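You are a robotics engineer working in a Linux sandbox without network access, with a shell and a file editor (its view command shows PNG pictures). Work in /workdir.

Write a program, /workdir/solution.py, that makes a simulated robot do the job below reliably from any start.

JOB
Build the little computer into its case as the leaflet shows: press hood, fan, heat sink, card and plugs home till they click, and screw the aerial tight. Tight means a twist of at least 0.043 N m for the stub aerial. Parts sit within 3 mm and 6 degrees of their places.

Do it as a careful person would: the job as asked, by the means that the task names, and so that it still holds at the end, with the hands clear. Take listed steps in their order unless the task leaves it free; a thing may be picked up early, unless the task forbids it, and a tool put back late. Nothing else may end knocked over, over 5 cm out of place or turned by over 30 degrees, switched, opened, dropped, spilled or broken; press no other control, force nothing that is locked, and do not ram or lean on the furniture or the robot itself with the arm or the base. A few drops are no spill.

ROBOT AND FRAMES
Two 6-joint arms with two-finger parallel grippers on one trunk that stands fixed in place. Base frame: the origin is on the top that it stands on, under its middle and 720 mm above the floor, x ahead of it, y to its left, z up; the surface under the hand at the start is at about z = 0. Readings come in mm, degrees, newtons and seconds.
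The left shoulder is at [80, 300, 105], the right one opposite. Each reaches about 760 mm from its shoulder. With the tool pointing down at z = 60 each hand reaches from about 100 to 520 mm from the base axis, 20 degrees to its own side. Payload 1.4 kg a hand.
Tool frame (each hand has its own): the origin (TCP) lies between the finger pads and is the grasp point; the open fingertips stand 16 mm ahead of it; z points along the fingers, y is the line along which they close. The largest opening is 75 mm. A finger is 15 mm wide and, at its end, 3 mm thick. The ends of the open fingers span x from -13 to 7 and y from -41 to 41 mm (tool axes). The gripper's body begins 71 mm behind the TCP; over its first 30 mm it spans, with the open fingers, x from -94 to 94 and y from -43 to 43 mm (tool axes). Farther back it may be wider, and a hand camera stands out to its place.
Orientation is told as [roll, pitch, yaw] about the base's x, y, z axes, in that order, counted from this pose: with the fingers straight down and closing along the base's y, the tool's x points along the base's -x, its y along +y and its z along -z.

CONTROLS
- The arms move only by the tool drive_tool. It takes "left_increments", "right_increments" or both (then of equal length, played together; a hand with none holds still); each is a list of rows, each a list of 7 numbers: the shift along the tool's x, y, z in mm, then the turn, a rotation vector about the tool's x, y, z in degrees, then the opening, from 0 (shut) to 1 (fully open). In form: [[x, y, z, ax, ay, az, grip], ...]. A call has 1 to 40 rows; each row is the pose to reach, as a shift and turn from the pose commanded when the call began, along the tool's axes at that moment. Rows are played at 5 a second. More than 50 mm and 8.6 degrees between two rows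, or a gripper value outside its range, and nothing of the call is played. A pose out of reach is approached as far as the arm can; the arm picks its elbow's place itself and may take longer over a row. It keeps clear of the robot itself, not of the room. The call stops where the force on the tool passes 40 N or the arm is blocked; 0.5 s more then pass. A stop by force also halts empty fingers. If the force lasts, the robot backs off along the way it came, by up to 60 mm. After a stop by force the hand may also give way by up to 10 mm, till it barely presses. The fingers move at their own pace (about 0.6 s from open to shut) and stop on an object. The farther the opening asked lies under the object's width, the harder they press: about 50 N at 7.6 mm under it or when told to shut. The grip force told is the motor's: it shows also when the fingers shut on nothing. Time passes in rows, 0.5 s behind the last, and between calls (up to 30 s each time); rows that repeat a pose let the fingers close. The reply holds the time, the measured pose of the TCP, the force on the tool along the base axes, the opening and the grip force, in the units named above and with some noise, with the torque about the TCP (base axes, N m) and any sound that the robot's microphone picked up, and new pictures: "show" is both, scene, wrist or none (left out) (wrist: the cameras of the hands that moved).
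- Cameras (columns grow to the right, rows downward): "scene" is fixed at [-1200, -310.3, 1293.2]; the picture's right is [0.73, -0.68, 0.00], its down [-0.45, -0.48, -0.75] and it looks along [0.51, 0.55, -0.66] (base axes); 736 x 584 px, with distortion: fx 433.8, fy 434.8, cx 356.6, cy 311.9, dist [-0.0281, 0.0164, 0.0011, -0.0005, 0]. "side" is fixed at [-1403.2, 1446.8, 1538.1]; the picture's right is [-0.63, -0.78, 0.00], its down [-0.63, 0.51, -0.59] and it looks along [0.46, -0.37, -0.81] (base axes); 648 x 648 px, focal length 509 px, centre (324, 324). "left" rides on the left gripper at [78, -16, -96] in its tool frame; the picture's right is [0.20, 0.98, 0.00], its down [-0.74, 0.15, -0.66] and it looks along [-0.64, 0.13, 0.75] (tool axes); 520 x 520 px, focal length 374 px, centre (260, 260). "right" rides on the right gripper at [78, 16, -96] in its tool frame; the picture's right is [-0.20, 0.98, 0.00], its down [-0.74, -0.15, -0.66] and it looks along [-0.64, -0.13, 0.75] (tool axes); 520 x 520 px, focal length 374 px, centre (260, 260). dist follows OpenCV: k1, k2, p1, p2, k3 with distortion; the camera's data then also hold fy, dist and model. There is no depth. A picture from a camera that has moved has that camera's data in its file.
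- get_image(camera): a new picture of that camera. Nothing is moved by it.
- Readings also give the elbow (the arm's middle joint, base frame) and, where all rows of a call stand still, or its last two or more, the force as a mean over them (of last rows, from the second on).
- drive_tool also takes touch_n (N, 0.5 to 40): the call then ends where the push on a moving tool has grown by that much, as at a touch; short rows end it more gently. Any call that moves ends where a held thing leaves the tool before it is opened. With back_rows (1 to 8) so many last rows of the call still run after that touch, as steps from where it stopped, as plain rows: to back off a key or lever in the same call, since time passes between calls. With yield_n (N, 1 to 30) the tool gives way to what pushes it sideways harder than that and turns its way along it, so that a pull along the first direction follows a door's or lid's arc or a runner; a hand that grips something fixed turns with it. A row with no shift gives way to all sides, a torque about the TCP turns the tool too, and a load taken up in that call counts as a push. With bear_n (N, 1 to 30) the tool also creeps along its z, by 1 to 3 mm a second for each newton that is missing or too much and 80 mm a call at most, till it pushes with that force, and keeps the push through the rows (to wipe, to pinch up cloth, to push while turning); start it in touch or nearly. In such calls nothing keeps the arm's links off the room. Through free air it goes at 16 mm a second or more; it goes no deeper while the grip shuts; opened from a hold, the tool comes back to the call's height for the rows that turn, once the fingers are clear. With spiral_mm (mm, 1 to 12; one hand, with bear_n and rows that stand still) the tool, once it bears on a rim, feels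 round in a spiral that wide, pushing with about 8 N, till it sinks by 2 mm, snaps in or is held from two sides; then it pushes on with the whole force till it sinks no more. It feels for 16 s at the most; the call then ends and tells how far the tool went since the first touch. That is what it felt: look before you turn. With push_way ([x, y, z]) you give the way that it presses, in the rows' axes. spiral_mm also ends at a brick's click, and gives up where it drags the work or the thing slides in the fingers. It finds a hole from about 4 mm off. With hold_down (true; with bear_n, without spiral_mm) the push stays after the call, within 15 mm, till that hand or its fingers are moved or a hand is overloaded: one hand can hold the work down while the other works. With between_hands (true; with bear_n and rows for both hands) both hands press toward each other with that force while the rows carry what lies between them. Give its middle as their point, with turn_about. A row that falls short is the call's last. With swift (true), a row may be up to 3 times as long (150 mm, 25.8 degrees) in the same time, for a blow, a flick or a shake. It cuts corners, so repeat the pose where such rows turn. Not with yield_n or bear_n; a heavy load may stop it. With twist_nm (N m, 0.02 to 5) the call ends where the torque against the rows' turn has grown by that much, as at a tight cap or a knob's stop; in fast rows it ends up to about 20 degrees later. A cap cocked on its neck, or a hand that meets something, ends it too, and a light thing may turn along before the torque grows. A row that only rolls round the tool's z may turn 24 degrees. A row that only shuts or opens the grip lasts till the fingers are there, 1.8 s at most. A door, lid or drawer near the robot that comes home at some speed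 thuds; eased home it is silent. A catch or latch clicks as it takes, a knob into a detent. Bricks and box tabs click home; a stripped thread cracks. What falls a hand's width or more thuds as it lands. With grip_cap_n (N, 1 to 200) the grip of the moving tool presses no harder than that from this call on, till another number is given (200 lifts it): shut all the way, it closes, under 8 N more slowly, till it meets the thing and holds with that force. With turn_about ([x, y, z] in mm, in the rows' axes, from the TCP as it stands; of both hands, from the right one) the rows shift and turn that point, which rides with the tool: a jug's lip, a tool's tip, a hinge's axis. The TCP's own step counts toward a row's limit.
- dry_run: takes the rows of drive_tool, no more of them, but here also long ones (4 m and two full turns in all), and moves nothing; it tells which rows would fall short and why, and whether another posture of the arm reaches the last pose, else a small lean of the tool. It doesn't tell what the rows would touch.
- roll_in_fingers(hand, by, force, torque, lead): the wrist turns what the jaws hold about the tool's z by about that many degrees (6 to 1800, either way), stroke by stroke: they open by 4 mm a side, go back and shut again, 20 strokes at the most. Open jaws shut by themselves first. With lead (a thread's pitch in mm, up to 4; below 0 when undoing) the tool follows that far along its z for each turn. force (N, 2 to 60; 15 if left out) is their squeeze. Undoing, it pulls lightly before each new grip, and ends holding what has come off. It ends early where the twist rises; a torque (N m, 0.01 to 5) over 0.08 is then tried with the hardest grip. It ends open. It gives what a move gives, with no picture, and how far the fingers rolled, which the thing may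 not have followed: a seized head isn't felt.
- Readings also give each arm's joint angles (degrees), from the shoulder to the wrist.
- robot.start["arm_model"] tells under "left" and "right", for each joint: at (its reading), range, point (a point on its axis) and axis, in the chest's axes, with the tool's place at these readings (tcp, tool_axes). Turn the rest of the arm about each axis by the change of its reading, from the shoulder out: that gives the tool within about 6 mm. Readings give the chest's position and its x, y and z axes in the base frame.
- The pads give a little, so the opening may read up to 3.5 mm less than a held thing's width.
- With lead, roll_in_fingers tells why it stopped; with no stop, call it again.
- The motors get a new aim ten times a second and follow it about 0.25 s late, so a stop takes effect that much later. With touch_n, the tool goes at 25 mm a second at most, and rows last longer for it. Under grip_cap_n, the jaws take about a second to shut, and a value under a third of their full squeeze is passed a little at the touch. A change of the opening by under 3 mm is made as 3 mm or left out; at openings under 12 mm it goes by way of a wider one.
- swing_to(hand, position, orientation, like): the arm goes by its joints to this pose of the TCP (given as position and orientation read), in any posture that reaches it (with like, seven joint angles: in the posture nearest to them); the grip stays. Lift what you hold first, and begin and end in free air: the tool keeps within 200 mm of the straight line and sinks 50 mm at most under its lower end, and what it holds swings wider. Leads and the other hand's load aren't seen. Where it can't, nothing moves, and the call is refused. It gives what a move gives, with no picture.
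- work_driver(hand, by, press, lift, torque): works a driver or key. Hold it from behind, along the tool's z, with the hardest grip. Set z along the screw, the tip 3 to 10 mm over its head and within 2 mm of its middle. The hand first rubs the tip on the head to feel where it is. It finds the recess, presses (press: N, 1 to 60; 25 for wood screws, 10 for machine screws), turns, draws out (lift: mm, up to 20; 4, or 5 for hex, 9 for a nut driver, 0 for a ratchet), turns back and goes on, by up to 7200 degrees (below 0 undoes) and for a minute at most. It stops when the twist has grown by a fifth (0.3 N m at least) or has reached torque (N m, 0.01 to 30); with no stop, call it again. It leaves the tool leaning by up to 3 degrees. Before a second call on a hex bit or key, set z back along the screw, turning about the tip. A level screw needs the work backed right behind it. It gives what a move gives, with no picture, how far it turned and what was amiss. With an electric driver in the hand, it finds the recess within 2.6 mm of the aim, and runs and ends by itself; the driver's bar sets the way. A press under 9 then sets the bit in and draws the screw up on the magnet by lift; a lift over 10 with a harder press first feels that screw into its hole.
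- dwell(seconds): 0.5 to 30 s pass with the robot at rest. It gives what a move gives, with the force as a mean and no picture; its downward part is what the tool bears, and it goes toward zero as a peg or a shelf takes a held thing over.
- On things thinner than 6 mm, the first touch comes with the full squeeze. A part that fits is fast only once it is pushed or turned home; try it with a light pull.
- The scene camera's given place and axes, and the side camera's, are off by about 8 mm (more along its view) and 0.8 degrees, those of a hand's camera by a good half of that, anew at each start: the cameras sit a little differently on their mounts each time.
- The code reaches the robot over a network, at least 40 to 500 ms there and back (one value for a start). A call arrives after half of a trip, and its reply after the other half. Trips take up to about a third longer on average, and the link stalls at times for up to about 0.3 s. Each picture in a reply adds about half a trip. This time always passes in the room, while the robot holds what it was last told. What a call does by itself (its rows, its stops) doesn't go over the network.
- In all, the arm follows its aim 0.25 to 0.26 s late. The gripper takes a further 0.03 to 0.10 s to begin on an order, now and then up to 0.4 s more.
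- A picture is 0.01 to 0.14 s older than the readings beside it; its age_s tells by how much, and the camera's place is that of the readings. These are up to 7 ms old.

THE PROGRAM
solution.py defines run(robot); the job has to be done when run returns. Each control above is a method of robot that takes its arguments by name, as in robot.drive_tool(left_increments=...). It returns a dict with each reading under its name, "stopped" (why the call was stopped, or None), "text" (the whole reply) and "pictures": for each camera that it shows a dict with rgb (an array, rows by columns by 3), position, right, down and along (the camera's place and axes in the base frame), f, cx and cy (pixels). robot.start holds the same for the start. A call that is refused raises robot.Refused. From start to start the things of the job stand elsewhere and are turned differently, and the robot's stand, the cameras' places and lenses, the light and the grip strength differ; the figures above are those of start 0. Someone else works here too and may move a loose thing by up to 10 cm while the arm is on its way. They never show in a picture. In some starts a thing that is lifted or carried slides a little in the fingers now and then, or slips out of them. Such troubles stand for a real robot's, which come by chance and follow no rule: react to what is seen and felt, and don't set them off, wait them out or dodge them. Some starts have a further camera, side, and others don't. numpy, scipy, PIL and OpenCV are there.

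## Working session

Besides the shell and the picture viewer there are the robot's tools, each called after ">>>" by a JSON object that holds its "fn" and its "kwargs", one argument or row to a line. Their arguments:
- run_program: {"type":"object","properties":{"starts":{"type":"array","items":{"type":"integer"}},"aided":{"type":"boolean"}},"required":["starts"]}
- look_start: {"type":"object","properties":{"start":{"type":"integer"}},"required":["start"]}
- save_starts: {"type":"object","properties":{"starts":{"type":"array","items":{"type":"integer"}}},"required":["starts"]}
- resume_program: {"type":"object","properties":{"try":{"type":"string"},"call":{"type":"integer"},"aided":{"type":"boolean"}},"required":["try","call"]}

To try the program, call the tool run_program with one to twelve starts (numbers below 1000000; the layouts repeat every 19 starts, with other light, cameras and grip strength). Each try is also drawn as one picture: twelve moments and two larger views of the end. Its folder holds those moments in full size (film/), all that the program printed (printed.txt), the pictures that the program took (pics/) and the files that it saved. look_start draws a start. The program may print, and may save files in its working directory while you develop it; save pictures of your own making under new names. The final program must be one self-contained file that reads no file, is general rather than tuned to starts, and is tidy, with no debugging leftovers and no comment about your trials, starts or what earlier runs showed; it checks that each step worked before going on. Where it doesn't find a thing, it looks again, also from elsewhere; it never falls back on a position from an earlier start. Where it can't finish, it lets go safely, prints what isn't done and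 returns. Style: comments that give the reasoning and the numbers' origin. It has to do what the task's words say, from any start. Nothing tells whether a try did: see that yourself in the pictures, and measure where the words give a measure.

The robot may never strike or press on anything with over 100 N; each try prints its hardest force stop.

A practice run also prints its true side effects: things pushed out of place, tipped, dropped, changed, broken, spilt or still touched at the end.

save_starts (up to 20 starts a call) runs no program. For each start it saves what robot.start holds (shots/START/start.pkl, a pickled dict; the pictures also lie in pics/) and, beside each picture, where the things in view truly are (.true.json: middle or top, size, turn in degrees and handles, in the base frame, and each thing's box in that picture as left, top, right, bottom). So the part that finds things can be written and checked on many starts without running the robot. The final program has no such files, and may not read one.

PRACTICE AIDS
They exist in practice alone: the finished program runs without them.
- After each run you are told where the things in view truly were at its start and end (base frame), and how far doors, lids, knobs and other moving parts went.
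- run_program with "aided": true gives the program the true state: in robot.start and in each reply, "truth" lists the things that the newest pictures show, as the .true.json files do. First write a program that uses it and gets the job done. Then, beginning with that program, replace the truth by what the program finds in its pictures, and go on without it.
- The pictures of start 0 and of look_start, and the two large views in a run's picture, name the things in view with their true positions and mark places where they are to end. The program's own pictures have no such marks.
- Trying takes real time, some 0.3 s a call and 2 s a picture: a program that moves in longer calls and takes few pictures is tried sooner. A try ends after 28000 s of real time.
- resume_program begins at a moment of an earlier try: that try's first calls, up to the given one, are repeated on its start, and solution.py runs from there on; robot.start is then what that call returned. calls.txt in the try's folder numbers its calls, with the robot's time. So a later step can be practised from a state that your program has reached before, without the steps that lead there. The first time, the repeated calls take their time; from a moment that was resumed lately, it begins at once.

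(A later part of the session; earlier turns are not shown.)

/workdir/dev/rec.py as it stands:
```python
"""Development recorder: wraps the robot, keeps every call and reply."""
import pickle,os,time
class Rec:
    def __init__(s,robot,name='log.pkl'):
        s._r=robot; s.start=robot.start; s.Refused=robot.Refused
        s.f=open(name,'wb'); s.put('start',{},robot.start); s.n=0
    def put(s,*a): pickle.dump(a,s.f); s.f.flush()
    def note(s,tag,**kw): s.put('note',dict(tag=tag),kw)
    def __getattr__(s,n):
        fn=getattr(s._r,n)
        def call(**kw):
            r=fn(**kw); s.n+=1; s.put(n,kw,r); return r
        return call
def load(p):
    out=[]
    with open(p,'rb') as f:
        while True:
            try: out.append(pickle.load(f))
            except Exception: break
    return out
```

```bash
cd /workdir; cat src/p1_shapes.py src/p2_vision.py
```

```text
# ---------------------------------------------------------------------------------------------
# Shapes: edges to look for, and convex solids that hide edges and stand in the hand's way.

CORNERS = ((1, 1), (-1, 1), (-1, -1), (1, -1))


def oblong(width, depth, radius=0.0):
    """A rectangle's outline, anticlockwise, with rounded corners if there is a radius."""
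    if not radius:
        return np.multiply(CORNERS, (width / 2, depth / 2))
    arcs = np.pi / 2 * (np.arange(4)[:, None] + np.linspace(0, 1, 4))
    centres = oblong(width - 2 * radius, depth - 2 * radius)[:, None]
    return (centres + radius * np.stack([np.cos(arcs), np.sin(arcs)], -1)).reshape(-1, 2)


def circle(diameter, sides=16, turn=0.0):
    angles = np.radians(turn + 360 * np.arange(sides) / sides)
    return diameter / 2 * np.c_[np.cos(angles), np.sin(angles)]


def level(outline, at, z):
    return np.c_[outline + at, np.full(len(outline), z)]


class Shape:
    def __init__(self):
        self.edges, self.solids = [], []

    def edge(self, start, end, face, other_face, weight=1.0):
        columns = np.broadcast_arrays(*map(np.atleast_2d, (start, end, face, other_face)))
        self.edges.append(np.c_[np.hstack(columns), np.full(len(columns[0]), weight)])

    def hull(self, rings, foot=True, solid=True, edges=True, hollow=False, weight=1.0):
        """A convex body through a stack of rings, or with hollow a hole of that form."""
        after = [np.roll(ring, -1, 0) for ring in rings]
        sides = [unit(np.cross(after[i + 1] - rings[i], rings[i + 1] - after[i])) for i in range(len(rings) - 1)]
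        bottom, top = (unit(np.cross(rings[i], after[i]).sum(0)) for i in (0, -1))
        faces = [-bottom] + [-side if hollow else side for side in sides] + [top]
        if edges:
            for i in range(0 if foot else 1, len(rings)):
                self.edge(rings[i], after[i], faces[i], faces[i + 1], weight)
        if edges and not hollow:
            for low, high, side in zip(rings, rings[1:], sides):
                self.edge(low, high, side, np.roll(side, 1, 0), weight)
        if solid and not hollow:
            points, normals = np.concatenate(rings), np.concatenate(sides + [[-bottom, top]])
            middle = (points.max(0) + points.min(0)) / 2
            self.solids.append((normals, (points @ normals.T).max(0), middle, norm(points - middle).max()))
        return self

    def loft(self, at, levels, **how):
        return self.hull([level(outline, at, z) for z, outline in levels], **how)

    def prism(self, at, outline, low, high, **how):
        return self.loft(at, [(low, outline), (high, outline)], **how)

    def turned(self, at, profile, **how):
        return self.loft(at, [(z, circle(diameter)) for z, diameter in profile], **how)

    def mark(self, at, outline, z, weight=1.0):
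        """An outline that shows on a level face: print, or the mouth of a hole."""
        ring = level(outline, at, z)
        self.edge(ring, np.roll(ring, -1, 0), (0, 0, 1), (0, 0, 0), weight)
        return self

    def done(self, spacing=1.0):
        """Cuts the edges into samples."""
        edges = np.concatenate(self.edges)
        lengths = norm(edges[:, 3:6] - edges[:, :3])
        counts = np.maximum(np.round(lengths / spacing), 1).astype(int)
        part = np.concatenate([(np.arange(n) + 0.5) / n for n in counts])
        start, end, self.face, self.other_face, weight = np.split(np.repeat(edges, counts, 0), [3, 6, 9, 12], 1)
        self.points, self.way = start + (end - start) * part[:, None], unit(end - start)
        self.length, self.weight = np.repeat(lengths / counts, counts), weight[:, 0]
        # A crease of 45 degrees or more shows by itself, a softer one only on the outline.
        self.sharp = (self.face * self.other_face).sum(1) < 0.72
        self.low, self.high = self.points.min(0), self.points.max(0)
        self.middle, self.radius = (self.low + self.high) / 2, norm(self.high - self.low) / 2
        # One sample for each 4 mm cube is enough to tell how near two shapes come.
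        self.sparse = self.points[np.unique(np.round(self.points / 4), axis=0, return_index=True)[1]]
        return self

    def hides(self, eye, points, grow=-0.08):
        """Which of the points lie behind or inside a solid, seen from the eye."""
        hidden = np.zeros(len(points), bool)
        rays = points - eye
        ranges = norm(rays)
        for normals, offsets, middle, radius in self.solids:
            along = rays @ (middle - eye) / ranges
            near = ((middle - eye) ** 2).sum() - along ** 2 < (radius + 1 + grow) ** 2
            k = np.flatnonzero(near & ~hidden & (along - radius < ranges))
            if len(k):
                rate = rays[k] @ normals.T + 1e-12
                cut = (offsets + grow - normals @ eye) / rate
                hidden[k] = np.where(rate < 0, cut, 0).max(1) < np.minimum(np.where(rate > 0, cut, 1).min(1), 1)
        return hidden

    def distance(self, points, most):
        """How near the points come to a solid (never too much), counted up to most."""
        for normals, offsets, middle, radius in self.solids:
            near = points[norm(points - middle) < radius + most]
            if len(near):
                most = min(most, (near @ normals.T - offsets).max(1).min())
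        return most


def gap(a, at_a, b, at_b, most):
    """The room between two placed shapes, counted up to most."""
    b_in_a = inv(at_a) @ at_b
    if norm(carry(b_in_a, b.middle) - a.middle) > a.radius + b.radius + most:
        return most
    return b.distance(carry(inv(b_in_a), a.sparse), a.distance(carry(b_in_a, b.sparse), most))


# The sizes below were measured in close pictures from several sides, to about 0.1 mm. Each part's
# origin is under its middle; put together, all have the base's axes, with its FRONT mark at -y.

def base_shape():
    s = Shape().prism((0, 0), oblong(149.1, 99.6, 7.4), 2.7, 10)
    s.prism((3.4, 0), oblong(57, 30), 10, 15.9, foot=False)
    for a, b in CORNERS:
        s.turned((39 * a, 23.5 * b), [(10, 7.8), (15.9, 7.8)])
        s.turned((39 * a, 23.5 * b), [(15.9, 3.9), (21.2, 3.9), (23, 1.7)], foot=False)
    for a in (1, -1):
        s.turned((53 * a, 16 * a), [(10, 6), (15.6, 6), (19, 2.6)])
        s.mark((26.3 * a, 0), np.array([[0, -45.7], [4, -35], [-4, -35]]), 10, weight=2)
    return s.done()


def board_shape():
    s = Shape().prism((0, 0), oblong(88, 56, 2.1), 0, 1.9)
    for a, b in CORNERS:
        s.mark((39 * a, 23.5 * b), circle(5), 1.9)
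    s.loft((-18, -8), [(1.9, oblong(13.8, 13.8)), (4.8, oblong(13.8, 13.8)), (6, oblong(12.2, 12.2))])
    s.loft((-14, 19), [(1.9, oblong(27.9, 3.3)), (7, oblong(27.9, 3.3)), (8, oblong(27, 1.6))])
    for y in (0, -17):
        s.prism((22.05, y), oblong(16, 8.7), 1.9, 15.3)
    s.prism((26, 18), circle(8.8, 6, 30), 1.9, 8.7)
    s.turned((26, 18), [(8.7, 5), (15.2, 5), (16.9, 3.1)], foot=False)
    s.turned((3.1, -20.9), [(1.9, 5.8), (9.6, 5.8)])
    s.prism((-39.9, 0), oblong(7.7, 9.8), 1.9, 5.4)
    s.prism((3.9, -2.1), oblong(8.2, 11.8), 1.9, 3.2, foot=False)
    return s.done()


def sink_shape():
    """A plate with 25 fins; the inner ones stand in each other's shade, and show only their tops."""
    s = Shape().prism((0, 0), oblong(22, 22), 0, 6, weight=0).mark((0, 0), oblong(22, 22), 0)
    for at in itertools.product(4.8 * np.arange(-2, 3), repeat=2):
        s.prism(at, oblong(3, 3), 6, 18, foot=False, edges=max(np.abs(at)) > 9, weight=0.5).mark(at, oblong(3, 3), 18, 0.5)
    return s.done()


def card_shape():
    s = Shape().prism((0, 0), oblong(33, 7.9), 0, 8).prism((0, 0), oblong(33, 2), 8, 24.8)
    for x in (-8.1, 8.1):
        s.prism((x, 0), oblong(9.9, 4.7), 11.9, 20.8)
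    return s.done(0.7)


def hood_shape():
    s = Shape().prism((0, 0), oblong(117.7, 58.7, 3), 35.2, 37.8, solid=False)
    s.prism((24, 0), oblong(28, 51), 35.2, 37.8, hollow=True)
    for at, size in (((-24, 0), (68, 58.7)), ((48, 0), (20, 58.7)), ((24, 27.4), (30, 3.8)), ((24, -27.4), (30, 3.8))):
        s.prism(at, oblong(*size), 35.2, 37.8, edges=False)  # the roof round the window
    s.mark((-18, -8), circle(25, 32), 37.8)
    for a, b in CORNERS:
        s.turned((-18 + 13 * a, -8 + 13 * b), [(37.8, 2.9), (43, 2.9), (43.8, 1.4)])
    for a in (1, -1):
        s.prism((57.2 * a, 0), oblong(3.6, 58.2), 9.5, 35.2, foot=False)
        s.prism((53.1 * a, 0), oblong(12, 58.5), 0, 9.5)
    return s.done()


def fan_shape():
    s = Shape().prism((0, 0), oblong(34, 34, 2), 0, 14.9, solid=False)
    s.prism((0, 0), oblong(34, 34, 2), 0, 13.4, edges=False)
    for a, b in CORNERS:
        s.mark((13 * a, 13 * b), circle(3.8), 14.9)
    return s.mark((0, 0), circle(21.5, 32), 14.9).mark((0, 0), circle(9.9, 24), 13.5).done()


def aerial_shape():
    s = Shape().turned((0, 0), [(0, 10.6), (8, 10.6)])
    for profile in ([(8, 10.8), (50.6, 10.8)], [(50.6, 10.8), (57, 7.8)], [(57, 7.8), (90, 6.3), (92, 4.4)]):
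        s.turned((0, 0), profile, foot=False)
    return s.done()


def plug_shape(height):
    """A metal end, a body with edges rounded by 2 mm, and a dark band that stands a little proud."""
    arc = [(2 * np.sin(a), oblong(14 + 4 * np.cos(a), 4.35 + 4 * np.cos(a), 2 * np.cos(a) + 0.05)) for a in np.radians([0, 30, 60, 90])]
    s = Shape().prism((0, 0), oblong(12, 4.5), 0, 10.6, weight=0.5)
    s.loft((0, 0), [(12.5 - z, outline) for z, outline in arc[::-1]] + [(height - 2 + z, outline) for z, outline in arc])
    return s.prism((0, 0), oblong(18.4, 8.75, 2), height - 11.2, height - 9.6, solid=False, weight=0.6).done()


def holder_shape():
    s = Shape().prism((0, 0), oblong(110, 80), 0, 11.8)
    for x in (-28, 28):
        s.prism((x, -20), oblong(21.7, 14.3), 11.8, 22)
    return s.done()


@functools.lru_cache(40)
def hand_shape(opening):
    """The fingers at this opening, with their carriages and the gripper's body behind them."""
    def section(z, side):
        back = (16 - z) / 72
        inner, outer = 3.6 * back - 0.35, np.interp(-z, [-16, 11, 56], [2.84, 7.3, 25.3])
        front, rear = 4.8 + 1.24 * back, -7.8 - 62.6 * back
        ring = np.array([[front, inner, z], [front, outer, z], [rear, inner + 2, z], [rear, inner, z]])
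        ring[:, 1] = side * (ring[:, 1] + opening / 2)
        return ring[::side]

    s = Shape()
    for side in (1, -1):
        s.hull([section(-11, side), section(16, side)], foot=False)
        s.hull([section(-56, side), section(-11, side)], edges=False)
        low, high = section(-50, side), section(-11, side)
        faces = unit(np.cross(np.roll(high, -1, 0) - low, high - np.roll(low, -1, 0)))
        s.edge(low, high, faces, np.roll(faces, 1, 0))
    # Weight 0: these only hide things and take up room. The body's size is the data sheet's.
    s.prism((-39, 0), oblong(110, opening + 76), -75, -54, weight=0)
    s.prism((-39, 0), oblong(110, 100), -190, -75, weight=0)
    s.prism((78, 0), oblong(40, 70), -125, -73, solid=False, weight=0)
    return s.done(1.5)


# ---------------------------------------------------------------------------------------------
# Pictures: fitting a shape's edges to those that a picture shows.

class Lens:
    def __init__(self, picture):
        self.focal, self.size = picture["f"], np.array(picture["rgb"].shape[1::-1])
        self.centre = np.array([picture["cx"], picture["cy"]]) - 0.5

    def project(self, points):
        return self.focal * points[..., :2] / points[..., 2:] + self.centre

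    def inside(self, points, margin=3):
        pixels = self.project(points)
        return (points[..., 2] > 20) & ((pixels > margin) & (pixels < self.size - 1 - margin)).all(-1)

    @staticmethod
    def sample(image, pixels, how=cv2.INTER_LINEAR):
        pixels = pixels.astype(np.float32)
        return cv2.remap(image, pixels[..., 0], pixels[..., 1], how, borderMode=cv2.BORDER_REPLICATE)


class Picture(Lens):
    FAINT = 0.06  # the contrast, as a part of the brightness for each pixel, of an edge that counts half

    def __init__(self, picture):
        super().__init__(picture)
        self.rgb = picture["rgb"]  #D
        self.image = cv2.GaussianBlur(picture["rgb"].astype(np.float32) / 255, (0, 0), 0.6)
        self.gx, self.gy = (cv2.Scharr(self.image, cv2.CV_32F, *way) / 32 for way in ((1, 0), (0, 1)))
        self.light = self.image.mean(2) + 0.08
        self.maps, self.colours = None, {}

    def tint(self):
        """The logarithms of red to green, of blue to green and of brightness, less the table's,
        which takes out the camera's colour cast. The table is the commonest colour near its tan."""
        logs = np.log(self.image + 0.03)
        tint = np.dstack([logs[..., 0] - logs[..., 1], logs[..., 2] - logs[..., 1], logs.mean(2)])
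        some, table = tint[::4, ::4].reshape(-1, 3), np.array([0.16, -0.26, 0])
        for width in (0.12, 0.08, 0.05, 0.05):
            table = np.average(some, 0, np.exp(-0.5 * (norm((some - table)[:, :2]) / width) ** 2) + 1e-12)
        return tint - table.astype(np.float32)

    def likeness(self, colour):
        """How like the colour each pixel is, or one within two pixels of it (0 to 1)."""
        if colour not in self.colours:
            mean, spread = np.array(colour, np.float32)
            self.colours[colour] = cv2.dilate(np.exp(-0.5 * (((self.tint - mean) / spread) ** 2).sum(2)), np.ones((4, 4)))
        return self.colours[colour]

    def bare(self):
        """Where the picture shows nothing but table: roughly its colour, in light or shade, and no
        edge. The leaflets' paper is like that too, but only in patches under 60 pixels wide."""
        plain = np.hypot(norm(self.gx), norm(self.gy)) < self.FAINT * self.light
        tan = norm((cv2.blur(self.tint, (3, 3))[..., :2] - (0.04, -0.04)) / (0.16, 0.17)) < 1
        mask = cv2.morphologyEx(np.uint8(plain & tan), cv2.MORPH_OPEN, np.ones((7, 7)))
        patches = cv2.connectedComponents(mask)[1]
        return np.uint8(np.isin(patches, patches[cv2.distanceTransform(np.pad(mask, 1), cv2.DIST_L2, 3)[1:-1, 1:-1] > 30]))

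    def visible(self, shape, at, others):
        """The edge samples in view, for a shape at this pose to the camera and the others round it."""
        eye = inv(at)[:3, 3]
        to_eye = unit(eye - shape.points)
        a, b = (to_eye * shape.face).sum(1), (to_eye * shape.other_face).sum(1)
        k = np.flatnonzero(np.where(shape.sharp, np.maximum(a, b) > 0.06, a * b < 0) & (shape.weight > 0))
        k = k[self.inside(carry(at, shape.points[k]))]
        k = k[~shape.hides(eye, shape.points[k])]
        for other, other_at, grow in others:
            back = inv(other_at)
            k = k[~other.hides(back[:3, 3], carry(back @ at, shape.points[k]), grow)]
        return k

    def lines(self, shape, at, k):
        """For these samples: place to the camera, pixel, normal in the picture, and weight in pixels."""
        points = carry(at, shape.points[k])
        pixels = self.project(points)
        along = 10 * (self.project(points + 0.1 * shape.way[k] @ at[:3, :3].T) - pixels)
        return points, pixels, unit(along)[:, ::-1] * (-1, 1), norm(along) * shape.length[k] * shape.weight[k]

    def match(self, pixels, normals, spread):
        """How far along each normal the likeliest edge lies, and how sure it is (0 to 1)."""
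        reach = np.ceil(2.2 * spread + 1)
        offsets = np.arange(-reach, reach + 0.01, 0.5)
        at = pixels[:, None] + offsets[:, None] * normals[:, None]
        gx, gy = (self.sample(g, at, cv2.INTER_CUBIC) for g in (self.gx, self.gy))
        nx, ny = normals.T[..., None, None]
        across, along = norm(gx * nx + gy * ny), norm(gy * nx - gx * ny)[:, 1:-1]
        a, b, c = across[:, :-2], across[:, 1:-1], across[:, 2:]
        peaks = offsets[1:-1] + 0.25 * np.clip((a - c) / np.minimum(a - 2 * b + c, -1e-9), -1, 1)
        contrast = np.maximum(b - 1.2 * along, 0) / self.sample(self.light, at)[:, 1:-1]
        sure = ((b >= a) & (b > c)) * contrast ** 2 / (contrast ** 2 + self.FAINT ** 2)
        merit = sure * (1 + 1.5 * np.minimum(contrast, 0.5)) * np.exp(-0.5 * (peaks / spread) ** 2)
        best = np.arange(len(merit)), merit.argmax(1)
        return peaks[best], sure[best]

    def slopes(self, points, normals, at):
        """How each sample moves along its normal, in pixels, for a small motion of the shape."""
        g = np.c_[normals, -(normals * points[:, :2]).sum(1) / points[:, 2]] * (self.focal / points[:, 2:])
        return np.c_[g @ at[:3, :3], np.radians(np.cross(points - at[:3, 3], g) @ at[:3, :3])]

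    def fit(self, shape, at, prior, cov, others, spreads=(3, 2, 1.4, 1, 1, 0.8)):
        """Pulls the shape onto the picture's edges, within ever narrower bands (pixels)."""
        stiffness = np.linalg.inv(cov)
        for i, spread in enumerate(spreads):
            if i % 3 == 0:
                k = self.visible(shape, at, others)
            if len(k) < 20:
                return NO_FIT
            points, pixels, normals, weight = self.lines(shape, at, k)
            miss, sure = self.match(pixels, normals, spread)
            slopes, pull, d = self.slopes(points, normals, at), stiffness @ diff(at, prior), np.zeros(6)
            for _ in range(3):
                # Blur ties neighbouring pixels together: three of them count as one measurement.
                w = sure * weight / 3 / ((spread / 2) ** 2 + (miss - slopes @ d) ** 2)
                info = slopes.T @ (slopes * w[:, None])
                d = np.linalg.solve(info + stiffness, slopes.T @ (w * miss) + pull)
            at = at @ step(d)
        miss = miss - slopes @ d
        score = np.average(sure * np.exp(-0.5 * (miss / 0.7) ** 2), weights=weight)
        return Fit(at, float(score), float(weight.sum()), info, slopes.T @ (w * miss))

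    def edge_maps(self):
        """For each of 12 directions, how much nearer an edge of it lies than is usual thereabouts."""
        if self.maps is None:
            xx, xy, yy = ((a * b).sum(2) for a, b in ((self.gx, self.gx), (self.gx, self.gy), (self.gy, self.gy)))
            power = np.hypot(xx - yy, 2 * xy)
            sure = power / (power + (1.3 * self.FAINT * self.light) ** 2)
            heading = np.arctan2(2 * xy, xx - yy)
            self.maps = []
            for angle in np.arange(12) * np.pi / 6:
                m = sure * np.maximum(3 * np.cos(heading - np.float32(angle)) - 2, 0)
                m = cv2.GaussianBlur(cv2.dilate(m, np.ones((2, 2))), (0, 0), 1.0)
                self.maps.append(m - 0.7 * cv2.blur(m, (15, 15)))
        return self.maps

    def slide(self, shape, at, cov, k, reach, samples=150):
        """The best match of the edge samples k within reach pixels, and the likeliest pose that gives it."""
        k = k[self.inside(carry(at, shape.points[k]))]
        if len(k) < 20:
            return 0.0, at
        points, pixels, normals, weight = self.lines(shape, at, k)
        picks = np.searchsorted(np.cumsum(weight), (np.arange(samples) + 0.5) / samples * weight.sum())
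        ways = np.round(np.arctan2(normals[picks, 1], normals[picks, 0]) * 12 / np.pi).astype(int) % 12
        maps, votes = self.edge_maps(), np.zeros((2 * reach + 1, 2 * reach + 1), np.float32)
        for (u, v), way in zip(np.round(pixels[picks] + 0.5).astype(int), ways):
            top, left = max(reach - v, 0), max(reach - u, 0)
            patch = maps[way][v - reach + top:v + reach + 1, u - reach + left:u + reach + 1]
            votes[top:top + patch.shape[0], left:left + patch.shape[1]] += patch
        shift = np.array(np.unravel_index(votes.argmax(), votes.shape))[::-1] - reach
        middle = carry(inv(at), points[picks].mean(0))
        goal = self.project(carry(at, middle)) + shift
        for _ in range(3):
            point = carry(at, middle)
            slopes = self.slopes(np.array([point, point]), np.eye(2), at)
            at = at @ step(cov @ slopes.T @ np.linalg.solve(slopes @ cov @ slopes.T, goal - self.project(point)))
        return float(votes.max()) / samples, at

    def search(self, shape, at, cov, others, keep=3):
        """Fits a shape that may be further off than fit reaches: up to 2.5 deviations of cov."""
        points = carry(at, shape.sparse)
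        points = points[self.inside(points)]
        if len(points) < 5:
            return NO_FIT
        root = np.linalg.cholesky(cov)
        moves = np.stack([self.slopes(points, np.tile(way, (len(points), 1)), at) @ root for way in np.eye(2)], 1)
        reach = int(np.clip(3 * np.linalg.norm(moves.mean(0), 2), 4, 70))
        # Sliding covers any shift in the picture. What is left over (mostly turn and size) is
        # tried in steps of 2.5 pixels or more, along the two ways in which it is largest.
        _, sizes, ways = np.linalg.svd((moves - moves.mean(0)).reshape(-1, 6) / np.sqrt(len(points)), False)
        counts = np.minimum(np.floor(sizes[:2] + 0.2), (5, 2))
        strides = 2.5 / np.maximum(counts + 0.5, 1)
        k = self.visible(shape, at, others)
        slid = [self.slide(shape, at @ step(root @ ((mix * strides) @ ways[:2])), cov, k, reach)
                for mix in itertools.product(*(np.arange(-n, n + 1) for n in counts))]
        slid.sort(key=lambda found: -found[0])
        widest = max(3.0, 2.5 * sizes[2], *(strides * sizes[:2]))
        spreads = np.geomspace(widest, 0.8, 4 + round(3 * np.log(widest)))
        return max((self.fit(shape, start, at, cov, others, spreads) for _, start in slid[:keep]), key=lambda fit: fit.score)


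@dataclass
class Fit:
    at: np.ndarray    # the shape's pose to the camera
    score: float      # the part of its visible edges that the picture bears out
    pixels: float     # the length of these edges
    info: np.ndarray  # what the picture alone tells of the pose (inverse covariance) ...
    pull: np.ndarray  # ... and where it would move it (times info)


NO_FIT = Fit(np.eye(4), 0.0, 0.0, np.zeros((6, 6)), np.zeros(6))
```

```bash
cd /workdir/runs; for d in 025_start*; do echo == $d; grep -h 'DIPPED receiver\|DIPPED stick\|PLAN receiver\|PLAN stick' $d/verbose.txt | head -12; done; cat /workdir/dev/hooks.py; cat /workdir/dev/rp.py
```

```text
== 025_start76
PLAN receiver right 18 20 board -5.0
  DIPPED receiver [0. 0.] [-1.4  1.6 11.9  0.9  0.9  0.3]
  DIPPED receiver [0. 0.] [-0.4  0.4 11.3  0.6  0.4  0.3]
  DIPPED receiver [1. 0.] [ 1.1  1.5  4.6  0.8 -0.8 -0.4]
PLAN stick right 18 20 board 3.9
  DIPPED stick [0. 0.] [-0.6  0.8 10.2  0.1  0.2  0.1]
  DIPPED stick [0. 0.] [-0.7 -0.4  9.5 -0.8  0.2  0.3]
  DIPPED stick [1. 0.] [ 0.   0.7 10.5  1.6 -0.3 -0.4]
  DIPPED stick [-1.  0.] [ 0.2  1.8 10.5  1.1 -0.3 -0.3]
  DIPPED stick [0.  0.9] [-1.5  1.7 12.1  0.9 -0.  -0.5]
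  DIPPED stick [ 0.  -0.9] [-1.6  0.6 14.5 -0.2 -0.1 -0.2]
  DIPPED stick [1.9 0. ] [-1.  -0.3 12.2  1.1  0.1 -0.3]
== 025_start77
PLAN receiver right 18 20 board 0.4
  DIPPED receiver [0. 0.] [-0.4 -0.2  6.  -0.2  0.4 -0.2]
PLAN stick right 18 20 board 4.0
  DIPPED stick [0. 0.] [-0.2 -0.7  9.1 -0.7  0.4  0.1]
  DIPPED stick [0. 0.] [ 0.5 -0.8  9.4 -0.7  0.4  0.1]
  DIPPED stick [1. 0.] [ 0.6 -0.9  8.3 -0.4  0.3  0.4]
  DIPPED stick [-1.  0.] [-0.1 -0.7  9.4 -0.7  0.6 -0.1]
  DIPPED stick [0.  0.9] [-0.4 -0.5  9.1 -0.7  0.6  0.3]
  DIPPED stick [ 0.  -0.9] [ 1.  -0.7  9.5 -0.7  0.3  0.2]
  DIPPED stick [1.9 0. ] [ 0.4 -1.   9.   0.   0.2  0.1]
  DIPPED stick [-1.9  0. ] [ 0.7 -0.   9.1 -0.7 -0.   0.2]
  DIPPED stick [1. 1.] [-0.3 -0.4  9.3 -0.4  0.2  0.2]
== 025_start79
PLAN receiver right 18 0 board 8.3
  DIPPED receiver [0. 0.] [ 0.7  0.3  4.4  0.1 -0.3  0.3]
PLAN stick right 18 10 board 6.4
  DIPPED stick [0. 0.] [ 0.4  0.3  9.  -0.2 -0.  -0.1]
  DIPPED stick [0. 0.] [-0.1  0.7  9.1  0.4  0.4 -0.1]
  DIPPED stick [1. 0.] [0.1 0.5 9.7 0.4 0.4 0. ]
  DIPPED stick [-1.  0.] [-0.6  1.3 10.5  0.5  0.4  0.4]
  DIPPED stick [0.  0.9] [-0.5  1.3 10.2  0.3  0.1  0.4]
  DIPPED stick [ 0.  -0.9] [0.6 1.  9.9 0.3 0.1 0. ]
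  DIPPED stick [1.9 0. ] [-0.3  0.7  9.9  0.4  0.   0.3]
  DIPPED stick [-1.9  0. ] [ 0.1  2.7 12.3  0.3  0.3  0.1]
  DIPPED stick [1. 1.] [-0.6  0.6 10.5  0.5  0.  -0. ]
== 025_start82
PLAN receiver left 18 10 board -3.0
  DIPPED receiver [0. 0.] [-0.7  0.1  5.4  0.5  0.7  0. ]
PLAN stick right 18 20 board 3.9
  DIPPED stick [0. 0.] [ 0.8  0.7  9.5 -0.5 -0.2  0.2]
  DIPPED stick [0. 0.] [ 0.8  1.2 10.   0.8  0.1  0. ]
  DIPPED stick [1. 0.] [ 0.5  1.3  9.6  0.6 -0.1 -0. ]
  DIPPED stick [-1.  0.] [-0.6 -0.3  9.7 -1.5  0.1  0.4]
  DIPPED stick [0.  0.9] [ 0.1  0.8  9.6  0.8 -0.5 -0.2]
  DIPPED stick [ 0.  -0.9] [ 1.9  1.5 11.6  1.1 -0.1 -0.2]
  DIPPED stick [1.9 0. ] [ 1.4 -1.3 11.5 -0.2 -0.2 -0.2]
  DIPPED stick [-1.9  0. ] [ 0.5  3.7 11.5  0.9 -0.3 -0. ]
  DIPPED stick [1. 1.] [-0.7 -0.7 11.5 -0.1  0.  -0. ]
== 025_start83
== 025_start84
PLAN receiver right 18 0 board 7.4
  DIPPED receiver [0. 0.] [ 0.1 -0.1  3.9 -0.2 -0.4 -0.2]
PLAN stick right 18 10 board 6.4
  DIPPED stick [0. 0.] [ 0.2  1.   8.5 -0.3 -0.4 -0.2]
  DIPPED stick [0. 0.] [-0.   1.1  8.8 -0.2 -0.2 -0.1]
  DIPPED stick [1. 0.] [-0.   0.3  8.9 -0.3  0.1 -0. ]
  DIPPED stick [-1.  0.] [ 0.   0.3  8.5 -0.6 -0.1 -0.4]
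  DIPPED stick [0.  0.9] [-0.5  0.3  9.2 -0.3 -0.1 -0.3]
  DIPPED stick [ 0.  -0.9] [ 0.6 -0.4  8.1 -0.8  0.  -0.6]
  DIPPED stick [1.9 0. ] [ 0.6 -1.1  8.5 -0.5 -0.1 -0.3]
  DIPPED stick [-1.9  0. ] [-0.2  1.5 11.  -0.2  0.1 -0.1]
  DIPPED stick [1. 1.] [-0.3 -1.6  8.5 -0.6  0.  -0.3]
== 025_start85
PLAN receiver right 18 20 board -7.4
  DIPPED receiver [0. 0.] [ 0.4  0.8  5.1 -0.2  0.2 -0.2]
PLAN stick left 18 0 board 6.8
  DIPPED stick [0. 0.] [ 0.5  1.1 11.   0.2  0.1 -0.2]
  DIPPED stick [0. 0.] [ 0.1 -0.3  8.8  0.5  0.2 -0.4]
  DIPPED stick [1. 0.] [-0.   0.4  9.   0.8  0.3 -0.1]
  DIPPED stick [-1.  0.] [ 0.3 -1.8 11.8 -0.1 -0.2 -0.1]
  DIPPED stick [0.  0.9] [0.4 0.5 8.7 0.7 0.6 0.1]
  DIPPED stick [ 0.  -0.9] [-0.4 -0.4  8.7 -0.2 -0.  -0.3]
  DIPPED stick [1.9 0. ] [-0.3  1.7 11.7 -0.2 -0.1 -0.2]
  DIPPED stick [-1.9  0. ] [ 0.2 -0.9  9.6  0.3  0.1  0.1]
  DIPPED stick [1. 1.] [ 1.5  1.4 11.9  0.5 -0.1 -0.3]
== 025_start87
PLAN receiver right 18 20 board -5.8
  DIPPED receiver [0. 0.] [-0.5 -0.1  6.  -0.2  0.8 -0. ]
PLAN stick left 18 20 board 3.7
  DIPPED stick [0. 0.] [-0.1  1.6  9.9  0.5  0.1  0.1]
  DIPPED stick [0. 0.] [ 0.1  0.  11.5  0.5  0.1  0.2]
  DIPPED stick [1. 0.] [-0.2  2.1  9.7  0.7  0.1  0.5]
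  DIPPED stick [-1.  0.] [-0.6  2.1  9.8  0.5  0.2  0.3]
  DIPPED stick [0.  0.9] [-0.2  2.   9.7  0.5 -0.1  0.1]
  DIPPED stick [ 0.  -0.9] [0.6 2.2 9.6 1.  0.1 0.3]
  DIPPED stick [1.9 0. ] [ 0.4 -0.9 11.6  0.6 -0.2  0.1]
  DIPPED stick [-1.9  0. ] [ 0.6  2.   9.7 -0.3  0.1 -0.1]
  DIPPED stick [1. 1.] [-0.7 -0.1 11.6  0.6 -0.1 -0.1]
== 025_start88
== 025_start89
PLAN receiver right 18 10 board 4.8
  DIPPED receiver [0. 0.] [-0.6  0.6  6.4 -0.4  1.1 -0.4]
PLAN stick left 18 20 board 3.8
  DIPPED stick [0. 0.] [0.7 3.3 8.6 2.3 0.1 0.1]
  DIPPED stick [0. 0.] [ 0.5  1.2 11.6  0.8 -0.2  0.2]
  DIPPED stick [1. 0.] [ 0.7  0.4 11.8  1.8 -0.4  0.2]
  DIPPED stick [-1.  0.] [ 0.6  1.7  9.2  0.6  0.1 -0. ]
  DIPPED stick [0.  0.9] [ 0.5  1.1  7.7 -0.2 -0.  -0.3]
== 025_start91
== 025_start92
PLAN receiver right 18 35 board -8.4
  DIPPED receiver [0. 0.] [-1.9  3.5 12.2  1.6  0.2 -0.3]
  DIPPED receiver [0. 0.] [ 0.3  1.3  5.1  0.8 -0.4 -0.6]
PLAN stick left 18 10 board 5.6
  DIPPED stick [0. 0.] [ 0.1  0.1  9.6  0.4  0.3 -0. ]
  DIPPED stick [0. 0.] [-0.1  0.7  9.9  0.5  0.1  0.2]
  DIPPED stick [1. 0.] [-0.3  1.2  9.6  0.3  0.3  0. ]
  DIPPED stick [-1.  0.] [ 0.1  0.1  9.7  0.3 -0.2  0.1]
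  DIPPED stick [0.  0.9] [ 0.6 -0.   9.4  0.7 -0.  -0.1]
  DIPPED stick [ 0.  -0.9] [ 0.2 -0.4  9.3 -0.7 -0.   0. ]
  DIPPED stick [1.9 0. ] [ 0.8  2.9 11.3  1.  -0.2 -0.1]
  DIPPED stick [-1.9  0. ] [ 0.6 -0.7  9.4  0.7  0.5 -0.2]
"""Development hooks: logs, overlays, truth-based finding."""
import sys,os,time,pickle; sys.path.insert(0,'/workdir/dev')
import main
from viz import *
from rec import Rec
REAL=sys.stdout
def quiet(): sys.stdout=open('verbose.txt','w',buffering=1)
def say(*a,**k): print(*a); print(*a,file=REAL,flush=True,**k)
TRUE={'base':'case base','holder':'plug holder','board':'computer board','heat sink':'heat sink','card':'servo card','hood':'case hood','fan':'cooling fan','aerial':'stub aerial','receiver':'trackball receiver','stick':'memory stick'}
def extra(r): return [l for l in r['text'].split('\n') if not l.startswith(('left_','right_','chest','time','head','stops so far')) and 'joints allow' not in l and 'mean force' not in l]
def truth_of(r,name):
    for t in r.get('truth') or []:
        if t['name']==TRUE[name]: return t
class Log(Rec):
    def __getattr__(s,n):
        fn=Rec.__getattr__(s,n)
        def call(**kw):
            r=fn(**kw); s.last=r if 'time_s' in r else s.__dict__.get('last',r); s.dry=r['text'] if n=='dry_run' else s.__dict__.get('dry'); e=extra(r) if 'text' in r else []
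            if (e and n not in('get_image','dry_run')) or r.get('stopped'): print(f'   [{s.n} {n} t={r.get("time_s")}]',r.get('stopped'),e,flush=True)
            return r
        return call
def install(job):
    os.makedirs('ov',exist_ok=True)
    cls=type(job); see0=cls.see; look0=cls.look
    def see(self,side,picture,name,*a,**k):
        t=time.process_time(); before=self.belief.local[name]
        ok=see0(self,side,picture,name,*a,**k); _,fit,others,at=self.last
        print(f'   see {self.robot.n} {name} {fit.score:.2f} px {fit.pixels:.0f} innov',diff(at,fit.at) if fit.score else None,'own',diff(before,self.belief.local[name]),f'{time.process_time()-t:.2f}s','' if ok else 'FAIL',flush=True)
        self._items.append((PARTS[name].shape,fit.at if fit.score else at,others)); self._txt+=f'\n{name} {fit.score:.2f}'; self._pic=picture
        self.robot.note('fit',name=name,side=side,at=fit.at,score=fit.score,info=fit.info,joints=self.arms[side].joints,world=self.belief.where(name))
        return ok
    def look(self,side,*names,**k):
        self._items=[]; self._txt=f'{self.robot.n}'
        out=look0(self,side,*names,**k)
        if self._items: cv2.imwrite(f'ov/{self.robot.n:03d}.jpg',draw(self._pic,self._items,size=760,text=self._txt,pad=25),[1,92])
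        return out
    cls.see=see; cls.look=look; job._items=[]; job._txt=''
def save(job,tag):
    rob=job.robot; job.robot=None
    rep={}
    for h,a in job.arms.items(): a.robot=None; rep[h]=a.reply; a.reply=None
    st={k:v for k,v in job.__dict__.items() if k not in('last','_items','_pic')}
    pickle.dump(st,open(f'state_{rob.n:03d}_{tag}.pkl','wb'))
    job.robot=rob
    for h,a in job.arms.items(): a.robot=rob; a.reply=rep[h]
    print('STATE',rob.n,tag,'t',rob.last.get('time_s'),'cpu',round(time.process_time(),1),flush=True)
def restore(robot,path):
    job=Job.__new__(Job); job.__dict__.update(pickle.load(open(path,'rb'))); job.robot=robot
    robot.n=int(os.path.basename(path).split('_')[1])
    for a in job.arms.values():
        a.robot=robot; a.reply=dict(robot.start); a.reply['pictures']={}
    robot.last=robot.start
    return job
def mark(self,job,tag): save(job,tag)
Log.mark=mark
def summary():
    L=open('verbose.txt').read().split('\n')
    n=lambda k: sum(l.lstrip().startswith(k) for l in L)
    out=[l[:150] for l in L if l.startswith(('Trouble','Giving','While','Not done','Done'))]
    print('plans',*[l.split()[-5][0]+l.split()[-1]+('T' if 'table' in l else '') for l in L if l.startswith('PLAN')],'| retry',*[l[6:10] for l in L if l.startswith('RETRY')],'| wide',*[l.split()[1][:4] for l in L if l.lstrip().startswith('WIDE')],'|',*out,file=REAL)
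def dev_run(robot):
    quiet(); robot=Log(robot)
    job0=main.Job.__init__
    def init(self,r): job0(self,r); install(self)
    main.Job.__init__=init
    try: main.run(robot)
    finally:
        print('END',robot.n,robot.last.get('time_s'),time.process_time(),flush=True); summary()
import sys,pickle,os; sys.path.insert(0,'/workdir/dev')
from viz import *; from rec import load
import main
def calls(run):
    L=load(f'/workdir/runs/{run}/log.pkl'); return [None]+[e for e in L[1:] if e[0]!='note'],L
def state(run,fn):
    job=Job.__new__(Job); job.__dict__.update(pickle.load(open(f'/workdir/runs/{run}/{fn}','rb'))); return job
def feed(job,side,rep):
    job.arms[side].read(rep); return job.picture(side)
```

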